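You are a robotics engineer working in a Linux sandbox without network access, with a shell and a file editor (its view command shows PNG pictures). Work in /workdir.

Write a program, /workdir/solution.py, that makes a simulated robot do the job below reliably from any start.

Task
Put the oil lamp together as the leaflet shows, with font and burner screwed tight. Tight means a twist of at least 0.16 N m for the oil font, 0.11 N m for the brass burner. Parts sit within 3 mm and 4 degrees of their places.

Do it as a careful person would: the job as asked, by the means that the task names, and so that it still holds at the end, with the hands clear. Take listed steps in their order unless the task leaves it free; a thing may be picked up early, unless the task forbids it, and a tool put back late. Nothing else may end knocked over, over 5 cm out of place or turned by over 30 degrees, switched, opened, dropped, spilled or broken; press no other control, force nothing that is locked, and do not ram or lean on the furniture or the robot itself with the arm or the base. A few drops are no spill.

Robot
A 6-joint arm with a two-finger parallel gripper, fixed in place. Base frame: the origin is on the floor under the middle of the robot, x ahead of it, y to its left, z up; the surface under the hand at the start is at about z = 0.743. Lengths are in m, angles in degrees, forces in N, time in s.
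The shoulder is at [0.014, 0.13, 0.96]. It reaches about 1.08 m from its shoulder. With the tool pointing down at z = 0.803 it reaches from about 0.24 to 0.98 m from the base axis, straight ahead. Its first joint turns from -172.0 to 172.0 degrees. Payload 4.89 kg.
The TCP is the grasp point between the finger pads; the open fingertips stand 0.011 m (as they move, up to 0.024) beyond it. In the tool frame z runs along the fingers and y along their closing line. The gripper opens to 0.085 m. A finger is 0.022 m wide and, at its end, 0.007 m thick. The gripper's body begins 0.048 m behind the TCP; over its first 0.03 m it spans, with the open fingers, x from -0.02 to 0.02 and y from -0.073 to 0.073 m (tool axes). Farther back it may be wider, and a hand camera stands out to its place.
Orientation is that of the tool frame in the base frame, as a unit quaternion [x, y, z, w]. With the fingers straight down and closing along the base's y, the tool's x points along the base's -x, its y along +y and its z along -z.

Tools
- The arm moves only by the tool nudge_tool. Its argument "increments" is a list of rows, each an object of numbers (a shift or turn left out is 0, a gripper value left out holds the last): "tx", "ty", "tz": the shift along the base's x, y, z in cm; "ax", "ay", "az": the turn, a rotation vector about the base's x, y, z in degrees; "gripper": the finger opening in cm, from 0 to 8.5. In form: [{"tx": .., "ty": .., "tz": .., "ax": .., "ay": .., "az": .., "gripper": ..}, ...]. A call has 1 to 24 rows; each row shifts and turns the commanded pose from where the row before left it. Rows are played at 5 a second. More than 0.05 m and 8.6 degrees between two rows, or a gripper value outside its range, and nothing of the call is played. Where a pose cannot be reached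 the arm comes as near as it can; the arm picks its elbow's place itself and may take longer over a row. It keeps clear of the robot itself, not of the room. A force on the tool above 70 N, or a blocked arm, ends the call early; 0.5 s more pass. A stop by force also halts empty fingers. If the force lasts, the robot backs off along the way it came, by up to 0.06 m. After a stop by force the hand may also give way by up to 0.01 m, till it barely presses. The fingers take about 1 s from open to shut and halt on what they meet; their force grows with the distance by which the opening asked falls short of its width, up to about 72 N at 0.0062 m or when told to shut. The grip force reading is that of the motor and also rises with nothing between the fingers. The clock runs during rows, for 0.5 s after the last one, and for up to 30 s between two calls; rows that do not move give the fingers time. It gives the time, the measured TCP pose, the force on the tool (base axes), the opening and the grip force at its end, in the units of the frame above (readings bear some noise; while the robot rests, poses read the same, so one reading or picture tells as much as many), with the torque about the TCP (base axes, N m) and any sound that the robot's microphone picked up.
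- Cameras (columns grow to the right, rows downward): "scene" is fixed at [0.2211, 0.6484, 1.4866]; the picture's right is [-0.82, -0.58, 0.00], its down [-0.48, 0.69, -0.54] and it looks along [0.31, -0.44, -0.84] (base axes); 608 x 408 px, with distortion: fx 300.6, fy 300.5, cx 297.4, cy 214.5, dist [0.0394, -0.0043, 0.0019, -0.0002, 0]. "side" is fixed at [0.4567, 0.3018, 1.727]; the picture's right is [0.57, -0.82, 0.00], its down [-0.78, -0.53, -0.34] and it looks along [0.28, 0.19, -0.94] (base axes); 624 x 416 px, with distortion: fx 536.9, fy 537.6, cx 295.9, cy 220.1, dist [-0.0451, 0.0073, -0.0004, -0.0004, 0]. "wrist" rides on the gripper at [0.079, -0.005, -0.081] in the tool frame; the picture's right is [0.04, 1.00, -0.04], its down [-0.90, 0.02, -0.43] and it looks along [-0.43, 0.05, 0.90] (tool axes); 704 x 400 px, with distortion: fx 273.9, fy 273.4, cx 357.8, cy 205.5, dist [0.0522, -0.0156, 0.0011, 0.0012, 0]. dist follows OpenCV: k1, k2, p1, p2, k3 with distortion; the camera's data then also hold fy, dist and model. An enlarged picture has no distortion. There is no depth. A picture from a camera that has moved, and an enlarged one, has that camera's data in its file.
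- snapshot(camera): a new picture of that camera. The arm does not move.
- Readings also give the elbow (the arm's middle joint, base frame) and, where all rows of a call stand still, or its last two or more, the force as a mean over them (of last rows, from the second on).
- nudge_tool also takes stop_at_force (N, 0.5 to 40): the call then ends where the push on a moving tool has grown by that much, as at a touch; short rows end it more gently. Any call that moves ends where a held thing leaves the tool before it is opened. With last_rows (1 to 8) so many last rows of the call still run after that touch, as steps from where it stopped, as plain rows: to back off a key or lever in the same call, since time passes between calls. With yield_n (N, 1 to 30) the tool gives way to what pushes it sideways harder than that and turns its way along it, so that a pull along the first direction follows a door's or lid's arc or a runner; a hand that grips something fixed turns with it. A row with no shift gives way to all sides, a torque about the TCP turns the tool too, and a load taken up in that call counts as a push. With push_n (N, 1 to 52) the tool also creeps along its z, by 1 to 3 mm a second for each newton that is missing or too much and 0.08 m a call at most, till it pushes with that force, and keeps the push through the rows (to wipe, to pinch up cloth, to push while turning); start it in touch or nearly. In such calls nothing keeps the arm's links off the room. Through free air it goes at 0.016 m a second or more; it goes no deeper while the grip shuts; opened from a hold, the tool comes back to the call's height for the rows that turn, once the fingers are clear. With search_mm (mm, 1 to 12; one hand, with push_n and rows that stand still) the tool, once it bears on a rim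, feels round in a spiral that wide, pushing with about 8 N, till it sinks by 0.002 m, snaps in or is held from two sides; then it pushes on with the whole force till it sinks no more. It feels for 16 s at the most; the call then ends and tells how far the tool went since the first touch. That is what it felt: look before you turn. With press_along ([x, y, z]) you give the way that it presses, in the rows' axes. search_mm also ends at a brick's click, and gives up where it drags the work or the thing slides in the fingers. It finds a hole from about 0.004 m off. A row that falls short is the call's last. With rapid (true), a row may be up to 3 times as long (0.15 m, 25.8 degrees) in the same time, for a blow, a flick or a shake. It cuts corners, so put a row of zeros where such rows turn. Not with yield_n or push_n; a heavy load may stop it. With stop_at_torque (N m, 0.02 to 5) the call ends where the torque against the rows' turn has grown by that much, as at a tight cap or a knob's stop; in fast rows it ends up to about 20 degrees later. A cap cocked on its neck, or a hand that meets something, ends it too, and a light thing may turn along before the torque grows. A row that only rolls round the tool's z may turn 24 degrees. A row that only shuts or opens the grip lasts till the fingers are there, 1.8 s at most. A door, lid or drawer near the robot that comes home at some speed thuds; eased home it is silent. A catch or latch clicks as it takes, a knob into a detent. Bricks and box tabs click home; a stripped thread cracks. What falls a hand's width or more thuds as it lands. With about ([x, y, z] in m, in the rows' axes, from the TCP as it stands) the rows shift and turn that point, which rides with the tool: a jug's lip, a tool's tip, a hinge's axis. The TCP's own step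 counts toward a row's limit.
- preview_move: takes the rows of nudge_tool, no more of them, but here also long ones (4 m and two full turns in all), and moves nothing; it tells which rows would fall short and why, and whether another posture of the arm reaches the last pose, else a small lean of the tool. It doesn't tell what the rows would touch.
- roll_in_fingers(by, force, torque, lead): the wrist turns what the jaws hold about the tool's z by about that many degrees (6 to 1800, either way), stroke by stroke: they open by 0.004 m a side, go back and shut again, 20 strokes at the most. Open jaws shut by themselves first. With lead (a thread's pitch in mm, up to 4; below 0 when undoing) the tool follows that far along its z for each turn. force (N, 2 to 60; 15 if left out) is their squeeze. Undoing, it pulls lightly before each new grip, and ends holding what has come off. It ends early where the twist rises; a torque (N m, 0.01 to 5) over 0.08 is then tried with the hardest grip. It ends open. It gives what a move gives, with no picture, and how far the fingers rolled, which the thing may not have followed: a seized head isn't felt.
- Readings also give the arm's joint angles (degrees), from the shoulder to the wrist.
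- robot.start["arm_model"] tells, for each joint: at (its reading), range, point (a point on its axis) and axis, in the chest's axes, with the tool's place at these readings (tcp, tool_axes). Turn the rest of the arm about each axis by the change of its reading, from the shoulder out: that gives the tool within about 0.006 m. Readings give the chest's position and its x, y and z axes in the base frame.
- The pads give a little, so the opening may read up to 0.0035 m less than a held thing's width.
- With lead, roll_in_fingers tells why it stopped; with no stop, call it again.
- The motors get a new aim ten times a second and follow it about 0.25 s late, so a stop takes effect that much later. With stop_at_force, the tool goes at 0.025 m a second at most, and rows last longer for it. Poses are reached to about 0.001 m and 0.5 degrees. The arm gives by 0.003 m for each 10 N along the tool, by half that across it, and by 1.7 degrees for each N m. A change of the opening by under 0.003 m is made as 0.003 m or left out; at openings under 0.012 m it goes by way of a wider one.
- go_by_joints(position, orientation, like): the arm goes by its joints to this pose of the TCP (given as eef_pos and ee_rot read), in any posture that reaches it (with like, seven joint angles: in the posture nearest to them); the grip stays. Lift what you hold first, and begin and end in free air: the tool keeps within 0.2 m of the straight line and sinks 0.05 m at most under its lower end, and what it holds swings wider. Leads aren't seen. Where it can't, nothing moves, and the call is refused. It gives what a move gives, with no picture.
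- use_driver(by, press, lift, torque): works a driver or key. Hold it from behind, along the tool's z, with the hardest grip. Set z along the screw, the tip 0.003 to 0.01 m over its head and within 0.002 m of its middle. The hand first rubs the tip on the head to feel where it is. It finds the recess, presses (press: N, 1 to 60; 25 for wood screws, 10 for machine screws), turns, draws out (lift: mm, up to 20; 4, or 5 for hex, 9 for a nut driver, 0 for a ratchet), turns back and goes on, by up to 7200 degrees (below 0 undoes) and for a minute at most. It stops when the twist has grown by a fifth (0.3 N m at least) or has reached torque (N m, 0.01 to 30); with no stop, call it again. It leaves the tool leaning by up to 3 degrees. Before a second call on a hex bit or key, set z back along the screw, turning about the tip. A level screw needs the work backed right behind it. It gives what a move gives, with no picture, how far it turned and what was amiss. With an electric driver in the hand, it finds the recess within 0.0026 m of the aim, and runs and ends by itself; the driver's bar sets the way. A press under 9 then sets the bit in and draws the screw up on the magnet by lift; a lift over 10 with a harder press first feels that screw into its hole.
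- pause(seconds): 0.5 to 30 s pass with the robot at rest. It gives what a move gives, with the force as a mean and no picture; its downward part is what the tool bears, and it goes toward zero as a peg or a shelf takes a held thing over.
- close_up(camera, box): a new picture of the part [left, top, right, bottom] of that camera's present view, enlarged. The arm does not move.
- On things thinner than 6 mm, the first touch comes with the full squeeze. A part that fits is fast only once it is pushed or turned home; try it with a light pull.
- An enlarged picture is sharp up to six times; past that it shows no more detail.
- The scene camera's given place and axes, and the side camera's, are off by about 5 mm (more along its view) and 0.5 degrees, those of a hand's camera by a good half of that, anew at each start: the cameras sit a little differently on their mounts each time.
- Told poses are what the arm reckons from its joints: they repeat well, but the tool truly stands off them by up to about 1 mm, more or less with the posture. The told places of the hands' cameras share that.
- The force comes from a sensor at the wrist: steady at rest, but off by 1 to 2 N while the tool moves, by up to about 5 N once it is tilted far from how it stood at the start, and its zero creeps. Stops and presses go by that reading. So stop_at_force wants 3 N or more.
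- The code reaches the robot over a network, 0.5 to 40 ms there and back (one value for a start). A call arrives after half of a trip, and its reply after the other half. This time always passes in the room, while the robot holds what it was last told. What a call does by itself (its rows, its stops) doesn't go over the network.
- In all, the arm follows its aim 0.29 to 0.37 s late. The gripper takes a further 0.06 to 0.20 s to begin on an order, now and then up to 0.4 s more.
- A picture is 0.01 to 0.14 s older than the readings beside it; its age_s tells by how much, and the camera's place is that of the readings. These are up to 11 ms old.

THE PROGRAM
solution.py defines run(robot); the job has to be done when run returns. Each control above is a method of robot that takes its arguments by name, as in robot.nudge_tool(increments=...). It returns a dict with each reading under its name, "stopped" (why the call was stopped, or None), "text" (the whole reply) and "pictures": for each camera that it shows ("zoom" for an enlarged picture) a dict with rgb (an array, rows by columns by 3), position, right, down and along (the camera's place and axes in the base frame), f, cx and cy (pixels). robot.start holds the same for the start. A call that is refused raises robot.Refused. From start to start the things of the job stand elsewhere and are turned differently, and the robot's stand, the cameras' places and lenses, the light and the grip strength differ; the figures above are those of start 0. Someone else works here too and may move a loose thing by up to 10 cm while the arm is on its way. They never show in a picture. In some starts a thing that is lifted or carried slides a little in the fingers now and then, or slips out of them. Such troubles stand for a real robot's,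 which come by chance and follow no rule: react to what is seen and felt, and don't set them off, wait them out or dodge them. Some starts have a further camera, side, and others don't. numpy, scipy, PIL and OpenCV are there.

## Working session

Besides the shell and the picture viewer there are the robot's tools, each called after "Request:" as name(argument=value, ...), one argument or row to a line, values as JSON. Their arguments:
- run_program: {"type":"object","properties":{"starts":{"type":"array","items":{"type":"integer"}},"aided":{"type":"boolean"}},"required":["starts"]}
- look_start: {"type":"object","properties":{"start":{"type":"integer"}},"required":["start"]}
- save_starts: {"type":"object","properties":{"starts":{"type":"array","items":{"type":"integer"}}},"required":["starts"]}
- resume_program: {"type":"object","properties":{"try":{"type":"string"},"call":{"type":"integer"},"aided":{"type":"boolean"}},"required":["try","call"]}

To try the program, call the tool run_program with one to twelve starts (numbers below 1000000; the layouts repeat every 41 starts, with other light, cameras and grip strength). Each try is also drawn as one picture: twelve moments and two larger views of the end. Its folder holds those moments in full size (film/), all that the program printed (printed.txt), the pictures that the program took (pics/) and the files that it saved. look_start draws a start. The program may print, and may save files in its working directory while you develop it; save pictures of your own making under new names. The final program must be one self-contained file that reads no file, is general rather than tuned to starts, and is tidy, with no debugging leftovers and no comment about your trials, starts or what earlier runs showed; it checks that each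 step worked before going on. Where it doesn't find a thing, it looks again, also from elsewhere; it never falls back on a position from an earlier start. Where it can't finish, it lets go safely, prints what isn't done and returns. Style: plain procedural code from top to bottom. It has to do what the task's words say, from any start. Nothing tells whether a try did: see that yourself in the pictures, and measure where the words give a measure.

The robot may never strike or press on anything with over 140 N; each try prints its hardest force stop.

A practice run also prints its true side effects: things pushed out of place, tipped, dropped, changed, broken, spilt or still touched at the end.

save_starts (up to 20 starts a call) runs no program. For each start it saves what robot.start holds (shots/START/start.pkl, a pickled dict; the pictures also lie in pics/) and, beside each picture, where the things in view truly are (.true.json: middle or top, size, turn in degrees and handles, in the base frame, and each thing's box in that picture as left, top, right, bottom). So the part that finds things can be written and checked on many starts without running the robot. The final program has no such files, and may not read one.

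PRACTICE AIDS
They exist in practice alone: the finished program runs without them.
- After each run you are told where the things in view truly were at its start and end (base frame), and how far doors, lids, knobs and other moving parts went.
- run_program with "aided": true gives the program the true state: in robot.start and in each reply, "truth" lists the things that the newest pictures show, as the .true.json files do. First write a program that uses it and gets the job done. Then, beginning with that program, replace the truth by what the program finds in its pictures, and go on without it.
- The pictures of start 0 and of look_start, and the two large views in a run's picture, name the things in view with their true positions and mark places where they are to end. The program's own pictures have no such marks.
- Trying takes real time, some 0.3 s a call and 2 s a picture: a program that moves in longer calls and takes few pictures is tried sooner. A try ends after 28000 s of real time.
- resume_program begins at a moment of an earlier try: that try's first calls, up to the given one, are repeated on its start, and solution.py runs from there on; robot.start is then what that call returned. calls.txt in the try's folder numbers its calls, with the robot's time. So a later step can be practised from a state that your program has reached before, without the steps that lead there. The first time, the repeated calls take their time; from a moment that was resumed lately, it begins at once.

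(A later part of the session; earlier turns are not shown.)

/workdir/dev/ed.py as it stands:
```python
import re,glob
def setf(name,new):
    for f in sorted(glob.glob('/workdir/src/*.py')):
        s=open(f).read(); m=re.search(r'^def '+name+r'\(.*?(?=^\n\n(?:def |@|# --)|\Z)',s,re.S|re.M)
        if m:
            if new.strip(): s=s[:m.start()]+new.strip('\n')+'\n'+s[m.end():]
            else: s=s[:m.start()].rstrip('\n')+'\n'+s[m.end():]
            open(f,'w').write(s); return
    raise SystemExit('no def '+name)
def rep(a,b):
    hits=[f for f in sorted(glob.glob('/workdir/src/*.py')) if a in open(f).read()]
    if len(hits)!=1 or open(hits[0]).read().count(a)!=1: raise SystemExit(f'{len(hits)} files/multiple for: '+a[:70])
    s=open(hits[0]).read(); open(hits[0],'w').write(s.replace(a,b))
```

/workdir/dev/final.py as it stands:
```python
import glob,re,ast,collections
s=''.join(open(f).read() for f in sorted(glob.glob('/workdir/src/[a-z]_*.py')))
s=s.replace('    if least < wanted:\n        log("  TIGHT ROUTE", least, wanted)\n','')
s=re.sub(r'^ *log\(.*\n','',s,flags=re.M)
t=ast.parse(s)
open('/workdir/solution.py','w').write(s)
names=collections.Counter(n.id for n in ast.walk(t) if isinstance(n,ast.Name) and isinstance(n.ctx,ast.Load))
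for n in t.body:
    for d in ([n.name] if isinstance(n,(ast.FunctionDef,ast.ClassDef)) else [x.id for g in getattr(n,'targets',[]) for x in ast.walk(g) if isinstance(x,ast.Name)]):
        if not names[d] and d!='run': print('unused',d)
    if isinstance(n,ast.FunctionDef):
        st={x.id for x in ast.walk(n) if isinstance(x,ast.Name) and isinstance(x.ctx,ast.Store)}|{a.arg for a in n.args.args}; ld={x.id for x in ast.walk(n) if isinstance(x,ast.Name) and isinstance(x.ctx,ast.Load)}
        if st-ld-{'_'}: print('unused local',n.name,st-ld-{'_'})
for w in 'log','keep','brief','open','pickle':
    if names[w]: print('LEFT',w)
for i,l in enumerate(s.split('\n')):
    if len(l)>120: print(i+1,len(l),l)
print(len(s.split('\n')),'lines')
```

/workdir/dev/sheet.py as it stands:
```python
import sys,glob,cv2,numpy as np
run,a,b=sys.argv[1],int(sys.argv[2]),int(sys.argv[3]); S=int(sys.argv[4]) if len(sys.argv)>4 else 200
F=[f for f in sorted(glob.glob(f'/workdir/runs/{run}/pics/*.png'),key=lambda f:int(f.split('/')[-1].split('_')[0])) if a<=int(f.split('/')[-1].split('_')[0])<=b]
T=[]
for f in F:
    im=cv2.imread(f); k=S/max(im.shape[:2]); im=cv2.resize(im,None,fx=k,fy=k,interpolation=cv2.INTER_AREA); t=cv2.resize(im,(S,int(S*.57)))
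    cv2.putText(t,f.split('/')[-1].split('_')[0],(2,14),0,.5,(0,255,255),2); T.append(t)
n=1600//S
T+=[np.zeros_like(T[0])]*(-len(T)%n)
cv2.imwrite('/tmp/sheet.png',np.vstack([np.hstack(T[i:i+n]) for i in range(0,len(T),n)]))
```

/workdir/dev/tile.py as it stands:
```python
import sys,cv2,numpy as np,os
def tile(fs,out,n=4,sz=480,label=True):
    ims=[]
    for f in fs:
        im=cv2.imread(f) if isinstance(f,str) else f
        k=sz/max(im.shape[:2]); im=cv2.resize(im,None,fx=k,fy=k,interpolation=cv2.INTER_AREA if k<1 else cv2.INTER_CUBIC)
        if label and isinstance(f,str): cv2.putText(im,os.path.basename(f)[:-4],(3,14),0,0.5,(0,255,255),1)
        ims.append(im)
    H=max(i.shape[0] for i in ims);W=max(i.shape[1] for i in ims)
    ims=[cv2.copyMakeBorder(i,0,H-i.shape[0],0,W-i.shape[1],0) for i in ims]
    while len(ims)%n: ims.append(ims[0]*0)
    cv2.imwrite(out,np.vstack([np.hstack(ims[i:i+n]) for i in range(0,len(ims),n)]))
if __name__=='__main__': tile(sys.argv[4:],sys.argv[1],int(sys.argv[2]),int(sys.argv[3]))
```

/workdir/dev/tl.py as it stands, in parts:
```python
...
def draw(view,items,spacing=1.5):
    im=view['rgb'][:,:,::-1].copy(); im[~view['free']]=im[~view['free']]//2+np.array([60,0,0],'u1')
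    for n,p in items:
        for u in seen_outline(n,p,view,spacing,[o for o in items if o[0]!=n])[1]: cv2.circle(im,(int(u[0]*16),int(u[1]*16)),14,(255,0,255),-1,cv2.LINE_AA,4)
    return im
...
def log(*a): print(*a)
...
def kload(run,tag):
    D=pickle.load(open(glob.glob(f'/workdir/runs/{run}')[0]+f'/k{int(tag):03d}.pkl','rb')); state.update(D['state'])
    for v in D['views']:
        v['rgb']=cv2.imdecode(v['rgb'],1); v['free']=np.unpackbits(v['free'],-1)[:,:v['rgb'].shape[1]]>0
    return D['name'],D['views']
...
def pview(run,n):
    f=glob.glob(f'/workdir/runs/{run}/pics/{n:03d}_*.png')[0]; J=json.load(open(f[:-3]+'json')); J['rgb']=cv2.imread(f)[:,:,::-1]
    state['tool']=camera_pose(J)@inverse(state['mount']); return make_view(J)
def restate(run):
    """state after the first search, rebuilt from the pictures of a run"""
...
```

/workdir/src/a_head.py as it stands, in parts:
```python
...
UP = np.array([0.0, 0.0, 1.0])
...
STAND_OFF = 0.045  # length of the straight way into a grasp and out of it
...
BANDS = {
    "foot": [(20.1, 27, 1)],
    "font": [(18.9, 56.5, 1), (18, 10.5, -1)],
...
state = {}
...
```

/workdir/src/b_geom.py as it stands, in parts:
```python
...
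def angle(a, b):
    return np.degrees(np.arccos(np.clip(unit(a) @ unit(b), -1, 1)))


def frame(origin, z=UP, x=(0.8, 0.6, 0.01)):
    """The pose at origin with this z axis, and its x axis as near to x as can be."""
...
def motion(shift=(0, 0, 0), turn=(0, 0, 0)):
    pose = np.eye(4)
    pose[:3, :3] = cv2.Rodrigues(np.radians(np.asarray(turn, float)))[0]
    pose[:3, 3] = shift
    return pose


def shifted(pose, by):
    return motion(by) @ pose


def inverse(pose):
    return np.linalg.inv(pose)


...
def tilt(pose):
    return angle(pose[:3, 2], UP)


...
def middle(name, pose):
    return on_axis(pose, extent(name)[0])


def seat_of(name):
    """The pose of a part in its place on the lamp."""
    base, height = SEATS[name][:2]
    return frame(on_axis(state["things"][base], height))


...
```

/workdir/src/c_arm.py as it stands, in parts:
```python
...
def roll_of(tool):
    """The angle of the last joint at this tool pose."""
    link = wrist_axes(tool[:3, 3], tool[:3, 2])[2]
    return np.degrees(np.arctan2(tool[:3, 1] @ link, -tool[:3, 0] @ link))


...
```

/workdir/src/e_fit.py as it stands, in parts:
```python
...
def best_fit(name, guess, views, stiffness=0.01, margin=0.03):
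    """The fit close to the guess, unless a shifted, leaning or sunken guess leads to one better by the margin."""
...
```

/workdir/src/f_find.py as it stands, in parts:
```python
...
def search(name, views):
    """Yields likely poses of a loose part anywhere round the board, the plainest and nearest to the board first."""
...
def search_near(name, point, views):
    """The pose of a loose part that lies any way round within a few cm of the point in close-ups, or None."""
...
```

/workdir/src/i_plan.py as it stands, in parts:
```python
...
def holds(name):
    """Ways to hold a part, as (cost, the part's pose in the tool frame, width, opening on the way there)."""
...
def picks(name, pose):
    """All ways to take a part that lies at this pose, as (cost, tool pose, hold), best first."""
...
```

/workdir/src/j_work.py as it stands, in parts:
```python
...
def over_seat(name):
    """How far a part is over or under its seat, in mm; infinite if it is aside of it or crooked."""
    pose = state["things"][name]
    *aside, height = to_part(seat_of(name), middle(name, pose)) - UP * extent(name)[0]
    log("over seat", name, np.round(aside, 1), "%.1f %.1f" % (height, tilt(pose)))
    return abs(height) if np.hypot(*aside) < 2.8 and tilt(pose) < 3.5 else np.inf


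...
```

View /workdir/runs/036_start786999/pics/088_zoom.png

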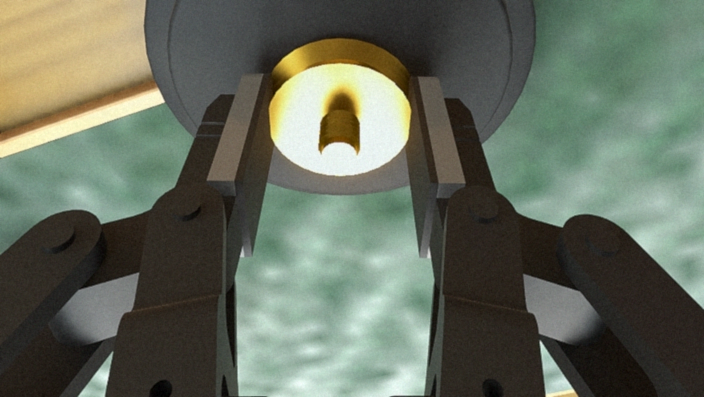

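```bash
cd /workdir; cat > /tmp/e.py <<'E'
exec(open('/workdir/dev/ed.py').read())
rep('"foot": [(20.1, 27, 1)],','"foot": [(18.1, 30.2, 1)],')
E
python3 /tmp/e.py
cat > /tmp/a.py <<'E'
exec(open('/workdir/dev/tl.py').read())
kload('033_start433702',8); print(state['things']['foot'][:3,3],picks('foot',state['things']['foot'])[0][1][:3,3])
for r,k in ('034_start658799',9),('034_start99861',8),('033_start88850',9),('034_start647151',8):
    kload(r,k); P=picks('foot',state['things']['foot']); print(r,len(P),P[0][1][:3,3],round(angle(P[0][1][:3,2],-state['things']['foot'][:3,2])))
for s in np.arange(.88,1.06,.005):
    state['scale']=s; H=holds('foot'); print('%.3f:%d/%.1f'%(s,len(H),min(h[0] for h in H)),end=' ')
E
python3 /tmp/a.py; echo
cat > /tmp/c.py <<'E'
import glob,re,collections
import numpy as np
R=collections.defaultdict(list)
for f in sorted(glob.glob('/workdir/runs/0[123]*/log.txt')):
    if int(f.split('/')[-2][:3])<19: continue
    L=open(f).read().split('\n'); name=None; pit=''
    for i,l in enumerate(L):
        if l.startswith('plan'): name=l.split()[1]; m=re.search(r'pitch \d+ lean \d+',l); pit=m.group(0) if m else 'stage'
        if l.startswith('down'): name=None
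        if name and l.startswith('    2 {} ') and L[i-1].startswith('    '):
            g=lambda l: float(re.search(r' g([\d.]+)',l).group(1)); v=lambda k,l: np.array(re.search(' '+k+r'\[(.*?)\]',l).group(1).split(),float)
            if g(l)>20 and g(L[i-1])<5:
                R[name].append((round(np.linalg.norm(v('p',l)-v('p',L[i-1]))*1000,1),round(np.linalg.norm(v('F',l)-v('F',L[i-1])),1),pit,f.split('/')[-2])); name=None
for n,r in R.items(): print(n,len(r),[(float(a),float(b),c,d) for a,b,c,d in sorted(r,reverse=True)[:4]])
E
python3 /tmp/c.py
```

```text
[0.453  0.5233 0.7557] [0.4529 0.5233 0.8088]
034_start658799 28 [0.4288 0.435  0.7929] 0
034_start99861 26 [0.4524 0.4578 0.7933] 0
033_start88850 26 [0.8295 0.388  0.8024] 0
034_start647151 24 [0.8195 0.429  0.8063] 0
0.880:38/0.0 0.885:38/0.0 0.890:38/0.0 0.895:38/0.0 0.900:38/0.0 0.905:38/0.0 0.910:38/0.0 0.915:38/0.0 0.920:38/0.0 0.925:38/0.0 0.930:38/0.0 0.935:38/0.0 0.940:38/0.0 0.945:38/0.0 0.950:38/0.0 0.955:38/0.0 0.960:38/0.0 0.965:38/0.0 0.970:38/0.0 0.975:38/0.0 0.980:38/0.0 0.985:38/0.0 0.990:38/0.0 0.995:38/0.0 1.000:38/0.0 1.005:38/0.0 1.010:38/0.0 1.015:38/0.0 1.020:38/0.0 1.025:38/0.0 1.030:38/0.0 1.035:38/0.0 1.040:38/0.0 1.045:38/0.0 1.050:38/0.0 1.055:38/0.0 1.060:38/0.0 
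font 38 [(0.8, 0.8, 'pitch 0 lean 0', '033_start36594'), (0.7, 1.0, 'pitch 0 lean 0', '034_start658799'), (0.7, 0.6, 'pitch 0 lean 0', '019_start70'), (0.6, 1.2, 'pitch 0 lean 0', '020_start79')]
burner 42 [(1.4, 2.3, 'pitch 0 lean 0', '034_start43038'), (1.1, 3.0, 'pitch 0 lean 1', '019_start71'), (0.9, 0.5, 'stage', '033_start36594'), (0.9, 0.4, 'pitch 0 lean 0', '019_start72')]
dome 37 [(1.3, 1.0, 'pitch 0 lean 0', '020_start126'), (1.2, 0.9, 'pitch 0 lean 20', '034_start658204'), (1.0, 2.9, 'pitch 0 lean 19', '019_start76'), (0.8, 0.6, 'pitch 10 lean 10', '020_start81')]
chimney 41 [(0.5, 0.9, 'pitch 20 lean 20', '027_start527175'), (0.5, 0.5, 'pitch 0 lean 0', '034_start356469'), (0.4, 0.8, 'pitch 10 lean 10', '019_start73'), (0.3, 0.3, 'pitch 10 lean 10', '020_start81')]
shade 39 [(1.3, 0.5, 'pitch 26 lean 26', '020_start79'), (1.1, 0.1, 'pitch 26 lean 26', '019_start76'), (1.0, 0.7, 'pitch 26 lean 26', '034_start99861'), (0.9, 0.6, 'pitch 26 lean 26', '027_start527175')]
foot 11 [(2.3, 5.0, 'pitch 0 lean 0', '033_start260548'), (2.3, 4.5, 'pitch 0 lean 0', '034_start428733'), (2.3, 4.3, 'pitch 0 lean 0', '033_start433702'), (2.0, 6.4, 'pitch 0 lean 0', '034_start647151')]
```

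```bash
cd /workdir; python3 dev/final.py; python3 -c "import solution"; cp solution.py dev/final_038.py; diff dev/final_035.py solution.py; ls runs | grep -c "start\(512094\|964111\|975975\|786817\|520275\|264396\|64813\|783694\)$"; echo $((512094%41))
```

```text
1428 lines
67c67
<     "foot": [(20.1, 27, 1)],
---
>     "foot": [(18.1, 30.2, 1)],
0
4
```

Request:
run_program(
  starts=[512094,964111,975975,786817,520275,264396,64813,783694],
)

```text
start 512094: the program ran to its end; ended at 708 s after 269 calls; force stops 0; side effects: none; picture: runs/038_start512094/film.png
truly, at the start (base frame, m): lamp foot middle [0.452, 0.524, 0.78], turned 72.0 degrees; copper flame dome middle [0.576, 0.431, 0.765], turned -138.0 degrees; glass chimney middle [0.632, 0.564, 0.818], turned 107.0 degrees; tulip shade middle [0.361, 0.74, 0.794], turned -154.0 degrees; oil font middle [0.303, 0.619, 0.789], turned 25.0 degrees; brass burner middle [0.681, 0.399, 0.787], turned -102.0 degrees
truly, at the end (base frame, m): lamp foot middle [0.484, 0.576, 0.78], turned 73.0 degrees; copper flame dome middle [0.484, 0.576, 0.885], turned -135.0 degrees; glass chimney middle [0.484, 0.576, 0.935], turned 117.0 degrees; tulip shade middle [0.484, 0.576, 0.911], turned -134.0 degrees; oil font middle [0.484, 0.576, 0.825], turned 140.0 degrees; brass burner middle [0.486, 0.574, 0.859], turned 47.0 degrees; lamp parts board middle [0.53, 0.619, 0.769], turned -30.0 degrees
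The lamp is put together.

start 964111: the program ran to its end; ended at 1118 s after 447 calls; force stops 0; side effects: none; picture: runs/038_start964111/film.png
truly, at the start (base frame, m): lamp foot middle [0.668, 0.389, 0.766], turned 84.0 degrees; copper flame dome middle [0.949, 0.436, 0.754], turned 15.0 degrees; glass chimney middle [0.847, 0.393, 0.804], turned -48.0 degrees; tulip shade middle [0.723, 0.525, 0.78], turned -121.0 degrees; oil font middle [0.535, 0.563, 0.775], turned -108.0 degrees; brass burner middle [0.828, 0.265, 0.773], turned 163.0 degrees
truly, at the end (base frame, m): lamp foot middle [0.727, 0.411, 0.766], turned 56.0 degrees; copper flame dome middle [0.727, 0.41, 0.868], turned -8.0 degrees; glass chimney middle [0.727, 0.41, 0.918], turned -38.0 degrees; tulip shade middle [0.727, 0.411, 0.894], turned -130.0 degrees; oil font middle [0.727, 0.411, 0.81], turned -49.0 degrees; brass burner middle [0.724, 0.411, 0.844], turned -100.0 degrees; lamp parts board middle [0.751, 0.47, 0.755], turned -42.0 degrees
Stopped, since the move was stopped in row 4: the held thing left the tool
Stopped, since the move was stopped in row 6: the held thing left the tool
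Stopped, since the move was stopped in row 7: the held thing left the tool
The lamp is put together.

start 975975: the program ran to its end; ended at 1384 s after 464 calls; force stops 0; side effects: none; picture: runs/038_start975975/film.png
truly, at the start (base frame, m): lamp foot middle [0.431, 0.437, 0.763], turned -117.0 degrees; copper flame dome middle [0.641, 0.346, 0.752], turned 179.0 degrees; glass chimney middle [0.719, 0.581, 0.793], turned -156.0 degrees; tulip shade middle [0.367, 0.689, 0.777], turned -71.0 degrees; oil font middle [0.278, 0.564, 0.773], turned 117.0 degrees; brass burner middle [0.578, 0.367, 0.771], turned -76.0 degrees
truly, at the end (base frame, m): lamp foot middle [0.338, 0.407, 0.756], turned -143.0 degrees; copper flame dome middle [0.641, 0.346, 0.752], turned 179.0 degrees; glass chimney middle [0.719, 0.581, 0.793], turned -156.0 degrees; tulip shade middle [0.367, 0.689, 0.777], turned -71.0 degrees; oil font middle [0.338, 0.407, 0.799], turned -71.0 degrees; brass burner middle [0.335, 0.406, 0.836], turned -66.0 degrees; lamp parts board middle [0.513, 0.54, 0.753], turned -34.0 degrees
Stopped, since the foot is not where it was
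Stopped, since the move was stopped in row 3: the held thing left the tool
Stopped, since the font is no longer as it was screwed on
Stopped, since the font is no longer as it was screwed on
Stopped, since the font is no longer as it was screwed on
Stopped, since the font is no longer as it was screwed on
Stopped, since the font is no longer as it was screwed on
Stopped, since the font is no longer as it was screwed on
Stopped, since the font is no longer as it was screwed on
Stopped, since the font is no longer as it was screwed on
Not done: burner, dome, chimney, shade

start 786817: the program ran to its end; ended at 4540 s after 1296 calls; force stops 0; side effects: oil burner on the floor; picture: runs/038_start786817/film.png
truly, at the start (base frame, m): lamp foot middle [0.611, 0.54, 0.775], turned 82.0 degrees; copper flame dome middle [0.791, 0.531, 0.764], turned 111.0 degrees; glass chimney middle [0.659, 0.626, 0.813], turned 132.0 degrees; tulip shade middle [0.619, 0.806, 0.789], turned 75.0 degrees; oil font middle [0.441, 0.606, 0.778], turned -50.0 degrees; brass burner middle [0.715, 0.47, 0.783], turned -13.0 degrees
truly, at the end (base frame, m): lamp foot middle [0.572, 0.651, 0.775], turned 91.0 degrees; copper flame dome middle [0.791, 0.531, 0.764], turned 111.0 degrees; glass chimney middle [0.66, 0.627, 0.813], turned 131.0 degrees; tulip shade middle [0.619, 0.806, 0.789], turned 75.0 degrees; oil font middle [0.572, 0.651, 0.82], turned 9.0 degrees; brass burner middle [1.274, -0.781, 0.024], turned 151.0 degrees; lamp parts board middle [0.661, 0.652, 0.765], turned -40.0 degrees; oil lamp leaflet middle [0.73, 1.0, 0.877], turned -40.0 degrees
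Stopped, since the move was stopped in row 6: the held thing left the tool
Stopped, since the move was stopped in row 18: the held thing left the tool
Stopped, since the burner is nowhere to be seen
Stopped, since the burner is nowhere to be seen
Stopped, since the burner is nowhere to be seen
Stopped, since the burner is nowhere to be seen
Stopped, since the burner is nowhere to be seen
Stopped, since the burner is nowhere to be seen
Stopped, since the burner is nowhere to be seen
Stopped, since the burner is nowhere to be seen
Not done: burner, dome, chimney, shade

start 520275: the program ran to its end; ended at 798 s after 310 calls; force stops 0; side effects: none; picture: runs/038_start520275/film.png
truly, at the start (base frame, m): lamp foot middle [0.452, 0.457, 0.762], turned -157.0 degrees; copper flame dome middle [0.586, 0.432, 0.751], turned 28.0 degrees; glass chimney middle [0.822, 0.531, 0.754], turned 125.0 degrees; tulip shade middle [0.505, 0.709, 0.775], turned 156.0 degrees; oil font middle [0.39, 0.655, 0.771], turned -26.0 degrees; brass burner middle [0.515, 0.35, 0.769], turned 114.0 degrees; lamp parts board middle [0.545, 0.503, 0.752], turned -57.0 degrees
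truly, at the end (base frame, m): lamp foot middle [0.488, 0.479, 0.762], turned -157.0 degrees; copper flame dome middle [0.489, 0.479, 0.86], turned 35.0 degrees; glass chimney middle [0.488, 0.478, 0.908], turned 112.0 degrees; tulip shade middle [0.488, 0.478, 0.885], turned 143.0 degrees; oil font middle [0.488, 0.479, 0.804], turned -161.0 degrees; brass burner middle [0.488, 0.476, 0.836], turned 3.0 degrees; lamp parts board middle [0.545, 0.503, 0.752], turned -57.0 degrees
The lamp is put together.

start 264396: the program ran to its end; ended at 1141 s after 426 calls; force stops 0; side effects: none; picture: runs/038_start264396/film.png
truly, at the start (base frame, m): lamp foot middle [0.66, 0.376, 0.77], turned 88.0 degrees; copper flame dome middle [0.916, 0.424, 0.755], turned 177.0 degrees; glass chimney middle [0.813, 0.244, 0.808], turned 77.0 degrees; tulip shade middle [0.789, 0.534, 0.784], turned 31.0 degrees; oil font middle [0.546, 0.547, 0.779], turned -51.0 degrees; brass burner middle [0.794, 0.355, 0.766], turned -175.0 degrees
truly, at the end (base frame, m): lamp foot middle [0.661, 0.38, 0.77], turned 81.0 degrees; copper flame dome middle [0.661, 0.38, 0.872], turned -152.0 degrees; glass chimney middle [0.662, 0.381, 0.922], turned 93.0 degrees; tulip shade middle [0.66, 0.38, 0.898], turned 21.0 degrees; oil font middle [0.661, 0.38, 0.814], turned 155.0 degrees; brass burner middle [0.663, 0.378, 0.848], turned 49.0 degrees; lamp parts board middle [0.724, 0.449, 0.759], turned -54.0 degrees
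Stopped, since the fingers did not close on the font as planned
Stopped, since the move was stopped in row 5: the held thing left the tool
Stopped, since the shade did not stay on the burner
The lamp is put together.

start 64813: the program ran to its end; ended at 670 s after 260 calls; force stops 0; side effects: none; picture: runs/038_start64813/film.png
truly, at the start (base frame, m): lamp foot middle [0.527, 0.578, 0.765], turned -64.0 degrees; copper flame dome middle [0.635, 0.366, 0.753], turned 107.0 degrees; glass chimney middle [0.658, 0.494, 0.801], turned 125.0 degrees; tulip shade middle [0.471, 0.76, 0.778], turned 136.0 degrees; oil font middle [0.386, 0.578, 0.774], turned 62.0 degrees; brass burner middle [0.522, 0.451, 0.772], turned 146.0 degrees
truly, at the end (base frame, m): lamp foot middle [0.528, 0.578, 0.765], turned -69.0 degrees; copper flame dome middle [0.528, 0.577, 0.864], turned 122.0 degrees; glass chimney middle [0.528, 0.578, 0.913], turned 135.0 degrees; tulip shade middle [0.529, 0.578, 0.89], turned 127.0 degrees; oil font middle [0.528, 0.578, 0.808], turned 119.0 degrees; brass burner middle [0.526, 0.58, 0.84], turned -147.0 degrees; lamp parts board middle [0.544, 0.578, 0.754], turned -45.0 degrees; oil lamp leaflet middle [0.688, 0.858, 0.867], turned -40.0 degrees
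The lamp is put together.

start 783694: the program ran to its end; ended at 1044 s after 392 calls; force stops 0; side effects: none; picture: runs/038_start783694/film.png
truly, at the start (base frame, m): lamp foot middle [0.631, 0.508, 0.776], turned -68.0 degrees; copper flame dome middle [0.683, 0.246, 0.764], turned -4.0 degrees; glass chimney middle [0.931, 0.542, 0.768], turned -56.0 degrees; tulip shade middle [0.611, 0.698, 0.79], turned -84.0 degrees; oil font middle [0.504, 0.615, 0.785], turned -175.0 degrees; brass burner middle [0.515, 0.428, 0.768], turned -8.0 degrees
truly, at the end (base frame, m): lamp foot middle [0.632, 0.508, 0.776], turned -74.0 degrees; copper flame dome middle [0.631, 0.508, 0.879], turned 21.0 degrees; glass chimney middle [0.631, 0.509, 0.929], turned -68.0 degrees; tulip shade middle [0.631, 0.509, 0.905], turned -88.0 degrees; oil font middle [0.632, 0.508, 0.821], turned -39.0 degrees; brass burner middle [0.633, 0.511, 0.854], turned 156.0 degrees; lamp parts board middle [0.647, 0.505, 0.765], turned -56.0 degrees
Stopped, since the font is not where it was
Stopped, since the font is not where it was
The lamp is put together.
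```

```bash
cd /workdir; cmp solution.py dev/final_038.py && echo same; cat > dev/calls.py <<'E'
import sys
run,a,b=sys.argv[1],int(sys.argv[2]),int(sys.argv[3])
L=[l.split() for l in open(f'/workdir/runs/{run}/calls.txt')]
print(' '.join(f"{l[0]}:{float(l[1]):.0f}{ {'close_up':'C','snapshot':'S'}.get(l[3],'')}" for l in L if a<=int(l[0])<=b))
E
python3 dev/calls.py 038_start975975 60 300; ls runs/038_start975975/pics | grep png | sed 's/.png//' | tr '\n' ' ' | cut -c1-1500; python3 dev/sheet.py 038_start975975 130 360
```

```text
same
60:180C 61:183 62:183C 63:186 64:186C 65:199 66:199C 67:202 68:202C 69:205 70:205C 71:212 72:215 73:215C 74:221 75:222 76:224 77:227 78:227C 79:229 80:229C 81:232 82:232C 83:250 84:250C 85:252 86:252C 87:256 88:256C 89:267 90:267C 91:270 92:270C 93:273 94:273C 95:286 96:286C 97:288 98:288C 99:291 100:291C 101:298 102:298C 103:300 104:300C 105:303 106:303C 107:311 108:311C 109:314 110:314C 111:317 112:317C 113:330 114:332 115:332S 116:335 117:335S 118:337 119:337S 120:339 121:339S 122:341 123:341S 124:344 125:344S 126:358 127:358C 128:361 129:361C 130:364 131:364C 132:381 133:384 134:384C 135:389 136:391 137:393 138:393C 139:398 140:398C 141:402 142:404 143:406 144:408 145:410 146:410C 147:413 148:413C 149:416 150:416C 151:424 152:428 153:430 154:432 155:438 156:440 157:444 158:445 159:447 160:452 161:454 162:458 163:460 164:461 165:467 166:469 167:473 168:474 169:476 170:481 171:483 172:488 173:489 174:491 175:492 176:493 177:498 178:499 179:501 180:502 181:503 182:504 183:506 184:508 185:509 186:515 187:516 188:516C 189:519 190:519C 191:522 192:522C 193:532 194:535 195:535C 196:541 197:542 198:544 199:545 200:547 201:549 202:549C 203:555 204:555C 205:560 206:562 207:564 208:564C 209:584 210:586 211:586C 212:590 213:591 214:592 215:593 216:595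 217:595C 218:615 219:616 220:616C 221:620 222:621 223:622 224:623 225:625 226:625C 227:629 228:629C 229:633 230:634 231:636 232:636 233:638 234:638C 235:658 236:660 237:660C 238:664 239:665 240:667 241:668 242:669 243:669C 244:689 245:691 246:693 247:694 248:696 249:698 250:698C 251:700 252:700C 253:703 254:703C 255:716 256:716C 257:719 258:719C 259:722 260:722C 261:738 262:738C 263:741 264:741C 265:744 266:744C 267:761 268:761C 269:764 270:764C 271:767 272:767C 273:777 274:778 275:780 276:784 277:784C 278:786 279:786C 280:789 281:789C 282:802 283:802C 284:805 285:805C 286:808 287:808C 288:825 289:825C 290:828 291:828C 292:831 293:831C 294:848 295:848C 296:851 297:851C 298:854 299:854C 300:864
000_scene 000_side 000_wrist 003_wrist 006_wrist 008_wrist 011_wrist 013_wrist 015_wrist 018_wrist 021_zoom 023_zoom 026_zoom 028_zoom 031_zoom 033_zoom 037_zoom 040_zoom 042_zoom 045_zoom 047_zoom 050_zoom 053_zoom 055_zoom 057_zoom 060_zoom 062_zoom 064_zoom 067_zoom 069_zoom 071_zoom 074_zoom 076_zoom 078_zoom 081_zoom 083_zoom 085_zoom 089_zoom 095_zoom 097_zoom 099_zoom 102_zoom 104_zoom 106_zoom 109_zoom 111_zoom 113_zoom 116_zoom 118_zoom 120_zoom 122_zoom 124_zoom 127_zoom 129_zoom 131_zoom 133_zoom 137_wrist 139_wrist 141_wrist 143_wrist 145_wrist 147_wrist 150_zoom 152_zoom 154_zoom 158_zoom 162_zoom 164_zoom 171_zoom 173_zoom 175_zoom 217_zoom 219_zoom 221_zoom 225_zoom 232_zoom 234_zoom 239_zoom 242_zoom 249_zoom 252_zoom 259_zoom 261_zoom 267_zoom 271_zoom 277_zoom 285_zoom 287_zoom 289_zoom 291_zoom 293_zoom 295_zoom 298_zoom 300_zoom 302_zoom 304_zoom 306_zoom 308_zoom 314_zoom 316_zoom 318_zoom 320_zoom 322_zoom 324_zoom 327_zoom 329_zoom 331_zoom 333_zoom 335_zoom 337_zoom 343_zoom 345_zoom 347_zoom 349_zoom 351_zoom 353_zoom 355_zoom 357_zoom 360_zoom 362_zoom 364_zoom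 366_zoom 371_zoom 373_zoom 375_zoom 378_zoom 380_zoom 382_zoom 384_zoom 386_zoom 388_zoom 390_zoom 392_zoom 394_zoom 400_zoom 402_zoom 404_zoom 406_zoom 408_zoom 410_zoom 412_zoom 414_zoom 416_zoom 419_zoom 421_zoom 423_zoom 428_zoom 430_zoom 432_zoom 434_zoom 436_zoom 438_zoom 441_zoom 443_zoom 445_zoom 447_zoom 449_zoom 451_zoom 456_zoom 458_zoom 460_zoom 463_zoom 465_zoom 467_zoom 469_zoom 
```

View /tmp/sheet.png

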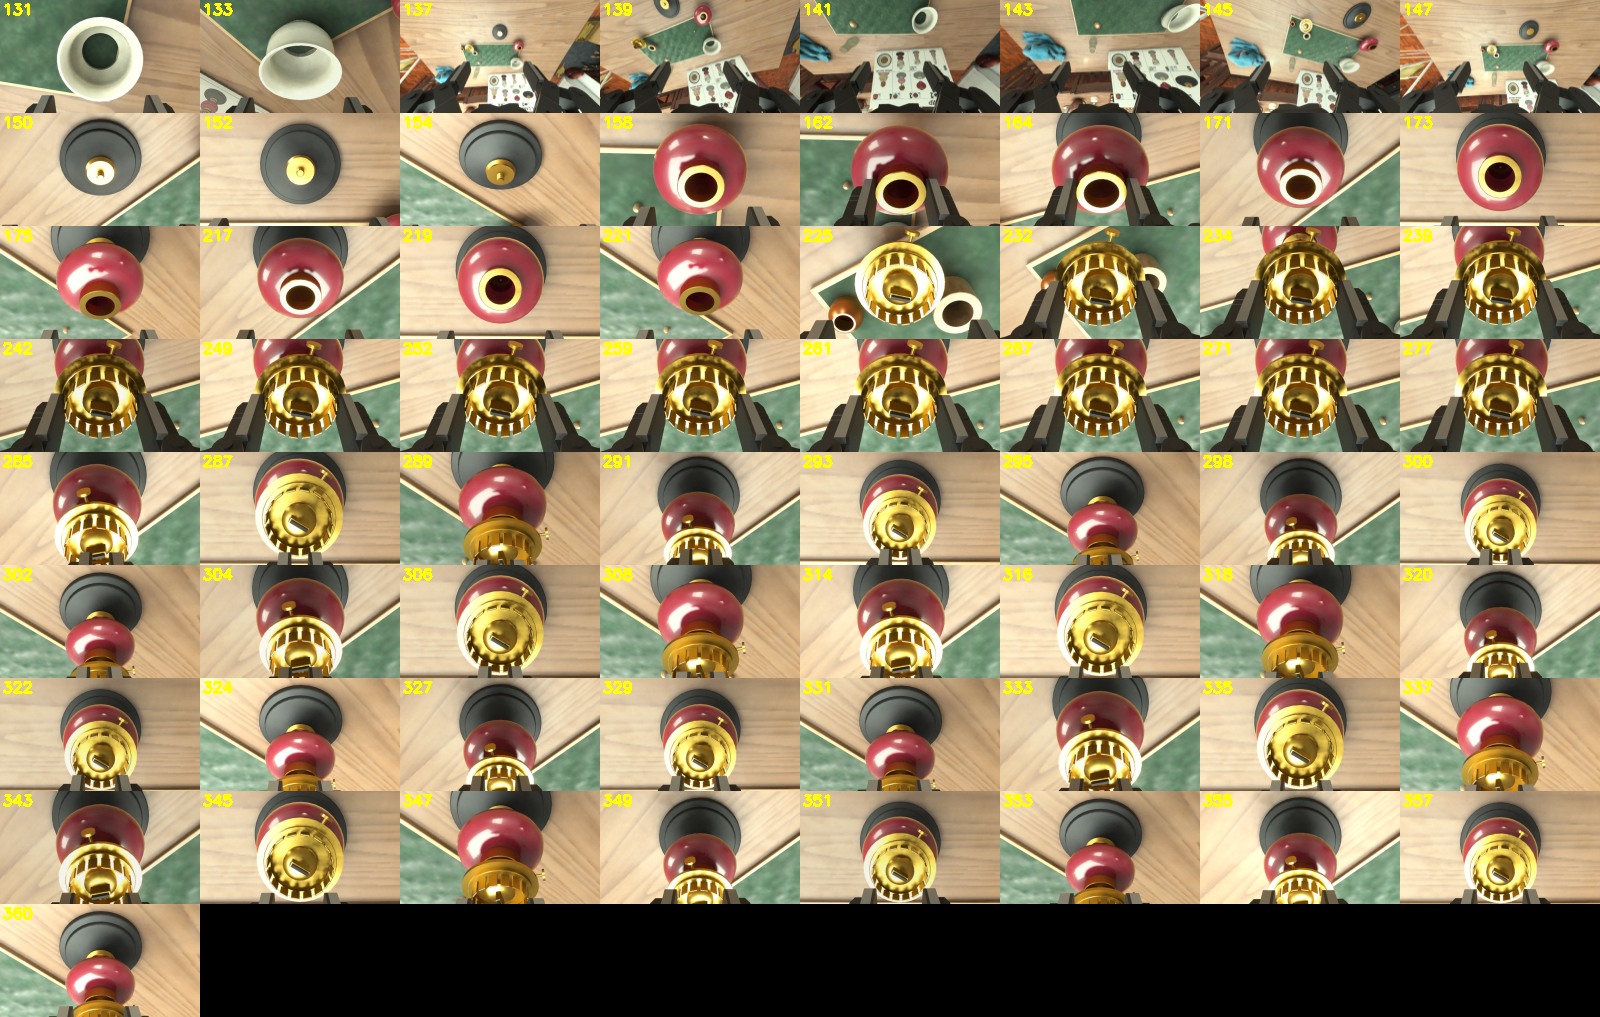

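Request:
save_starts(
  starts=[975975,786817,264396],
)

```text
shots/975975: start.pkl, pics/000_scene.true.json, pics/000_wrist.true.json, pics/000_side.true.json
shots/786817: start.pkl, pics/000_scene.true.json, pics/000_wrist.true.json, pics/000_side.true.json
shots/264396: start.pkl, pics/000_scene.true.json, pics/000_wrist.true.json, pics/000_side.true.json
```

```bash
cd /workdir; cat > /tmp/a.py <<'E'
exec(open('/workdir/dev/tl.py').read())
R='038_start975975'; restate(R); T=state['things']; state['width']=.06
def L(n,g,P,w):
    state['width']=w; p,s=best_fit(n,g,[pview(R,k) for k in P]); print(n,P,round(s,2),middle(n,p),round(tilt(p),1)); return p
T['foot']=L('foot',frame([.338,.407,.7345]),(150,152,154),.085)
T['font']=L('font',seat_of('font'),(217,219,221),.05); del T['burner']
L('font',T['font'],(285,287,289),.01); L('foot',T['foot'],(291,293,295),.01); L('foot',T['foot'],(298,300,302),.01); L('font',T['font'],(304,306,308),.01)
T['burner']=shifted(seat_of('burner'),UP*.005)
T['font']=L('font',T['font'],(304,306,308),.01); T['burner']=L('burner',seat_of('burner'),(304,306,308),.01); over_seat('burner')
E
python3 /tmp/a.py | tail -9; python3 dev/calls.py 038_start786817 60 330; python3 dev/sheet.py 038_start786817 85 400
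```

```text
foot (150, 152, 154) 0.5 [0.3388 0.4093 0.758 ] 0.1
font (217, 219, 221) 0.54 [0.3387 0.41   0.8001] 0.2
font (285, 287, 289) 0.32 [0.3377 0.4073 0.8008] 1.5
foot (291, 293, 295) 0.45 [0.3377 0.4068 0.7583] 0.8
foot (298, 300, 302) 0.45 [0.3375 0.4069 0.7583] 0.5
font (304, 306, 308) 0.32 [0.3376 0.4072 0.8001] 0.4
font (304, 306, 308) 0.64 [0.3377 0.4072 0.8001] 0.9
burner (304, 306, 308) 0.58 [0.3383 0.4079 0.8369] 1.9
over seat burner [1.  0.2] 5.7 1.9
60:209 61:209C 62:212 63:212C 64:214 65:214C 66:222 67:226 68:226C 69:233 70:234 71:236 72:238 73:240 74:240C 75:248 76:248C 77:254 78:256 79:259 80:260 81:262 82:265 83:265C 84:268 85:268C 86:271 87:271C 88:287 89:290 90:290C 91:296 92:297 93:298 94:299 95:301 96:303 97:303C 98:308 99:308C 100:312 101:313 102:314 103:317 104:319 105:321 106:324 107:324C 108:326 109:326C 110:329 111:329C 112:337 113:342 114:344 115:346 116:352 117:353 118:357 119:358 120:360 121:366 122:368 123:372 124:374 125:379 126:381 127:385 128:386 129:388 130:391 131:392 132:396 133:398 134:399 135:400 136:402 137:403 138:404 139:406 140:407 141:408 142:409 143:410 144:412 145:413 146:415 147:421 148:422 149:422C 150:425 151:425C 152:428 153:428C 154:437 155:441 156:441C 157:447 158:448 159:449 160:451 161:452 162:454 163:455C 164:459 165:461 166:462 167:463 168:466 169:466C 170:468 171:468C 172:471 173:471C 174:482 175:482C 176:485 177:485C 178:488 179:488C 180:494 181:494C 182:497 183:497C 184:499 185:499C 186:509 187:509C 188:514 189:516 190:516C 191:518 192:518C 193:532 194:534 195:534S 196:537 197:537S 198:539 199:539S 200:541 201:541S 202:543 203:543S 204:545 205:545S 206:579 207:579C 208:582 209:582C 210:585 211:585C 212:600 213:600C 214:603 215:603C 216:606 217:606C 218:617 219:622 220:622C 221:628 222:630 223:632 224:632C 225:638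 226:640 227:641 228:642 229:645 230:645C 231:648 232:648C 233:651 234:651C 235:661 236:661C 237:664 238:664C 239:667 240:667C 241:673 242:673C 243:676 244:676C 245:678 246:678C 247:688 248:688C 249:694 250:695 251:695C 252:698 253:698C 254:711 255:713 256:713S 257:716 258:716S 259:718 260:718S 261:720 262:720S 263:722 264:722S 265:724 266:724S 267:759 268:759C 269:764 270:768 271:768C 272:772 273:772C 274:790 275:790C 276:795 277:798 278:798C 279:803 280:803C 281:819 282:819C 283:825 284:828 285:828C 286:832 287:832C 288:849 289:850 290:850C 291:856 292:859 293:859C 294:863 295:863C 296:880 297:880C 298:886 299:889 300:889C 301:893 302:893C 303:910 304:910C 305:916 306:919 307:919C 308:924 309:924C 310:939 311:939C 312:942 313:942C 314:945 315:945C 316:961 317:961S 318:964 319:964S 320:966 321:966S 322:968 323:968S 324:970 325:970S 326:972 327:972S 328:1008 329:1008 330:1008C
```

View /tmp/sheet.png

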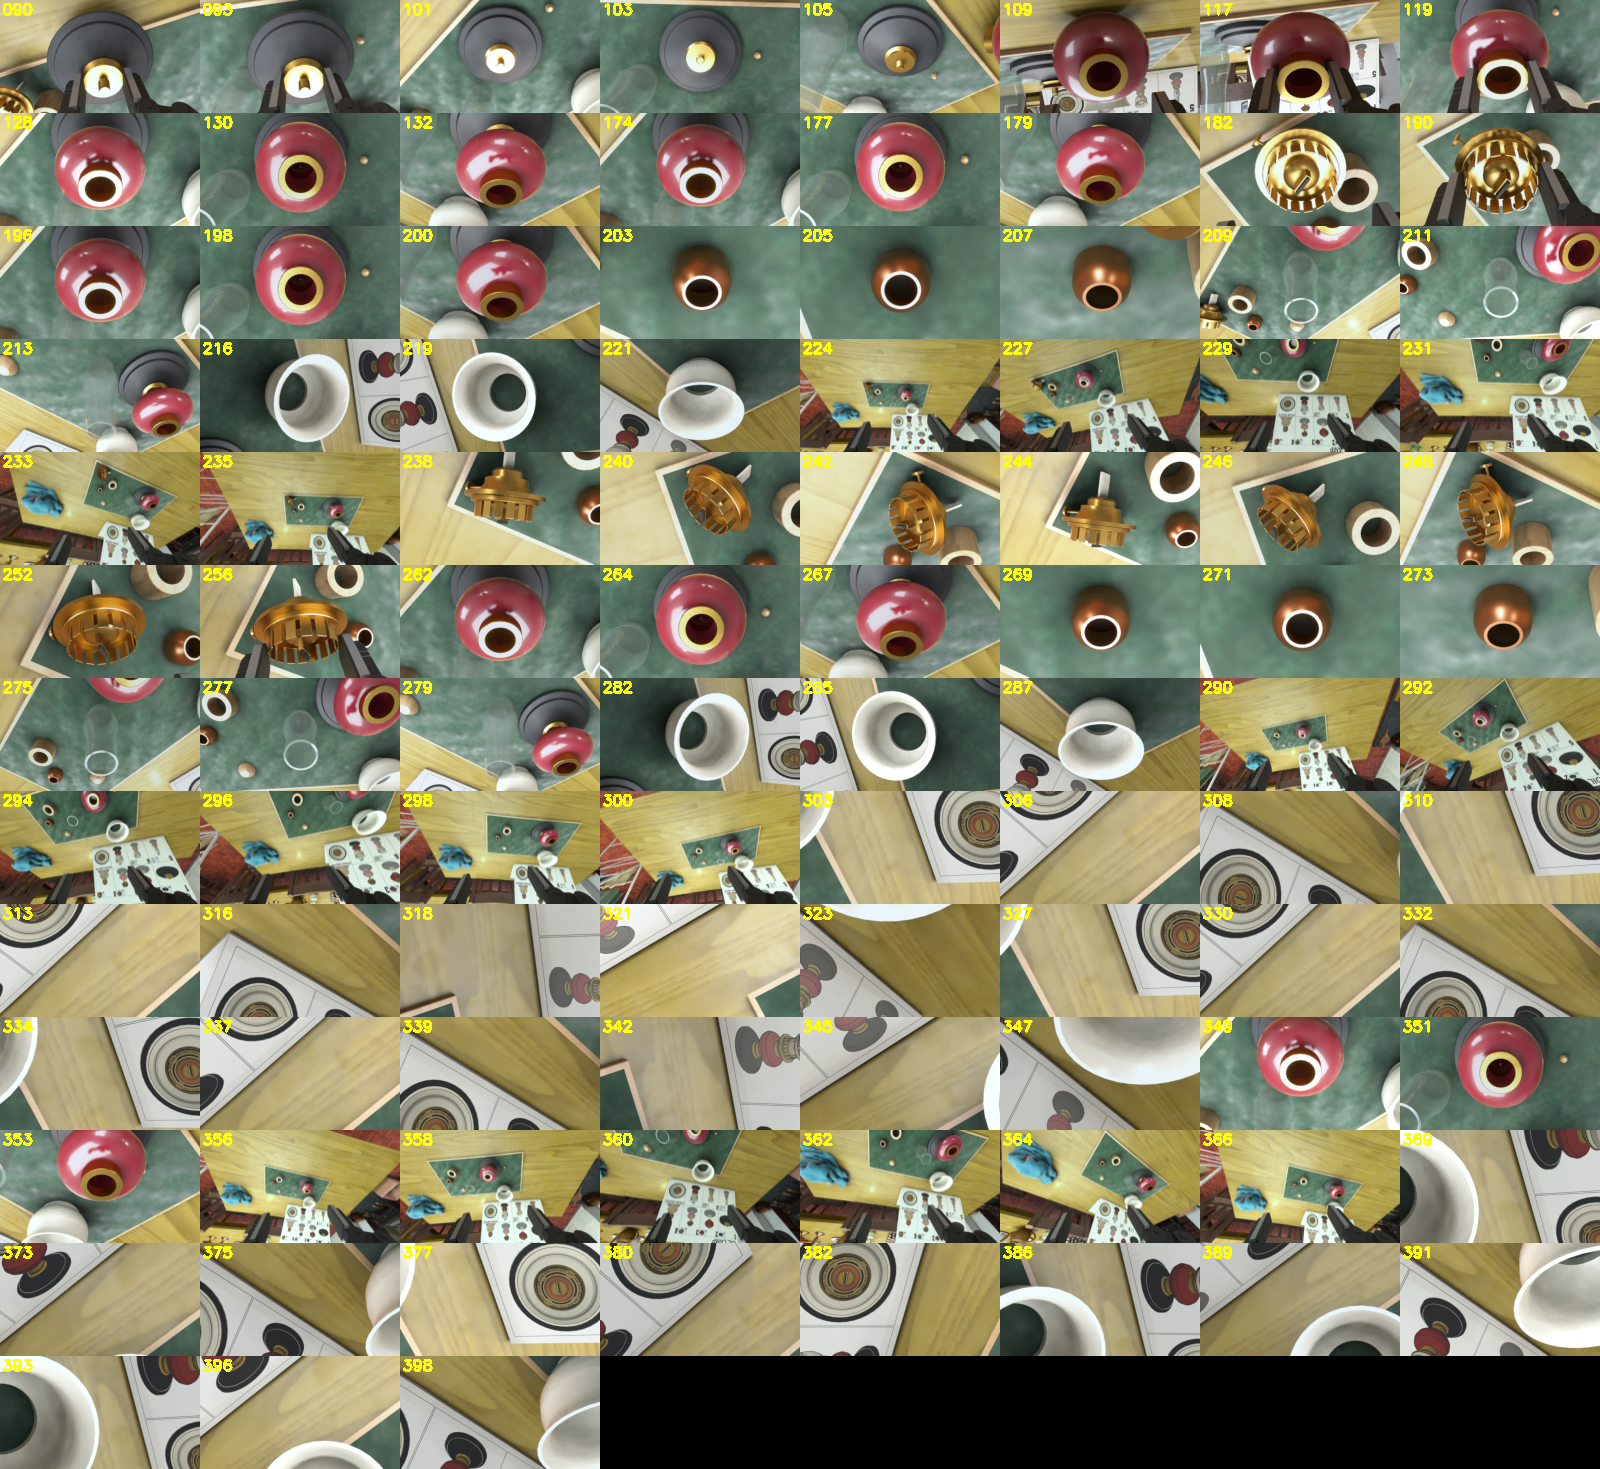

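```bash
cd /workdir; cat > /tmp/a.py <<'E'
exec(open('/workdir/dev/tl.py').read())
R='038_start786817'; restate(R); T=state['things']; state['width']=.06
def L(n,g,P,w):
    state['width']=w; p,s=best_fit(n,g,[pview(R,k) for k in P]); print(n,P,round(s,2),middle(n,p),round(tilt(p),1)); return p
T['foot']=L('foot',frame([.572,.651,.752]),(101,103,105),.045)
T['font']=L('font',seat_of('font'),(174,177,179),.05); c=middle('burner',T.pop('burner'))
state['width']=.085; V=[pview(R,k) for k in (224,227,229,231,233,235)]; g=next(search('burner',V))
g=L('burner',g,(238,240,242),.085)
V=[pview(R,k) for k in (238,240,242)]; g=search_near('burner',middle('burner',g),V); T['burner']=L('burner',g,(244,246,248),.085)
state['done']=['foot','font']; pickle.dump(dict(state),open('/tmp/s786817.pkl','wb'))
P=picks('burner',T['burner'])
for c,t,h in P: print('%.2f pitch %.0f lean %.0f roll %.0f w %.1f o %.1f'%(c,angle(t[:3,2],-T['burner'][:3,2]),angle(t[:3,2],-UP),roll_of(t),h[1]*1e3,h[2]*1e3))
state['width']=.066; v0=pview(R,252); h=inverse(state['tool']@motion((0,0,STAND_OFF)))@T['burner']; print('planned',h[:3,2:].T)
state['width']=.048; v=pview(R,256); p,s=best_fit('burner',state['tool']@h,[v],.3,.08); print(s,(inverse(state['tool'])@p)[:3,2:].T)
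ims=[v0['rgb'][:,:,::-1],draw(v0,[('burner',T['burner'])]),v['rgb'][:,:,::-1],draw(v,[('burner',p)])]
ims=[cv2.resize(i,(704,400)) for i in ims]
cv2.imwrite('/tmp/a.png',np.vstack([np.hstack(ims[:2]),np.hstack(ims[2:])]))
E
python3 /tmp/a.py | tail -40
```

```text
  candidate burner 0.3 [0.7471 0.4645 0.7667] 52 0.2
burner (238, 240, 242) 0.48 [0.7442 0.46   0.7743] 56.8
  near burner 0.48 0.36 True
burner (244, 246, 248) 0.44 [0.7441 0.4603 0.7744] 57.2
0.88 pitch 30 lean 30 roll 17 w 50.7 o 66.7
0.97 pitch 40 lean 23 roll 22 w 50.7 o 66.7
1.10 pitch 50 lean 18 roll 27 w 50.7 o 66.7
1.24 pitch 30 lean 30 roll -163 w 50.7 o 66.7
1.26 pitch 60 lean 17 roll 30 w 50.7 o 66.7
1.27 pitch 40 lean 17 roll -141 w 50.7 o 66.7
1.38 pitch 50 lean 7 roll -138 w 50.7 o 66.7
1.38 pitch 30 lean 30 roll 17 w 50.7 o 58.7
1.47 pitch 70 lean 16 roll 39 w 50.7 o 66.7
1.47 pitch 40 lean 23 roll 22 w 50.7 o 58.7
1.53 pitch 60 lean 9 roll -143 w 50.7 o 66.7
1.60 pitch 50 lean 18 roll 27 w 50.7 o 58.7
1.71 pitch 80 lean 25 roll 41 w 50.7 o 66.7
1.72 pitch 70 lean 16 roll -141 w 50.7 o 66.7
1.74 pitch 30 lean 30 roll -163 w 50.7 o 58.7
1.76 pitch 60 lean 17 roll 30 w 50.7 o 58.7
1.77 pitch 40 lean 17 roll -141 w 50.7 o 58.7
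1.88 pitch 50 lean 7 roll -138 w 50.7 o 58.7
1.96 pitch 80 lean 25 roll -139 w 50.7 o 66.7
1.97 pitch 70 lean 16 roll 39 w 50.7 o 58.7
2.00 pitch 90 lean 34 roll 41 w 50.7 o 66.7
2.03 pitch 60 lean 9 roll -143 w 50.7 o 58.7
2.21 pitch 80 lean 25 roll 41 w 50.7 o 58.7
2.22 pitch 70 lean 16 roll -141 w 50.7 o 58.7
2.24 pitch 90 lean 34 roll -139 w 50.7 o 66.7
2.33 pitch 100 lean 44 roll 40 w 50.7 o 66.7
2.46 pitch 80 lean 25 roll -139 w 50.7 o 58.7
2.50 pitch 90 lean 34 roll 41 w 50.7 o 58.7
2.58 pitch 100 lean 44 roll -140 w 50.7 o 66.7
2.74 pitch 90 lean 34 roll -139 w 50.7 o 58.7
2.83 pitch 100 lean 44 roll 40 w 50.7 o 58.7
3.08 pitch 100 lean 44 roll -140 w 50.7 o 58.7
planned [[-0.4986 -0.0013 -0.8668]
 [ 0.0328  0.0009  0.0659]]
0.43756347376224686 [[-0.5007  0.0071 -0.8656]
 [ 0.0312 -0.      0.0675]]
```

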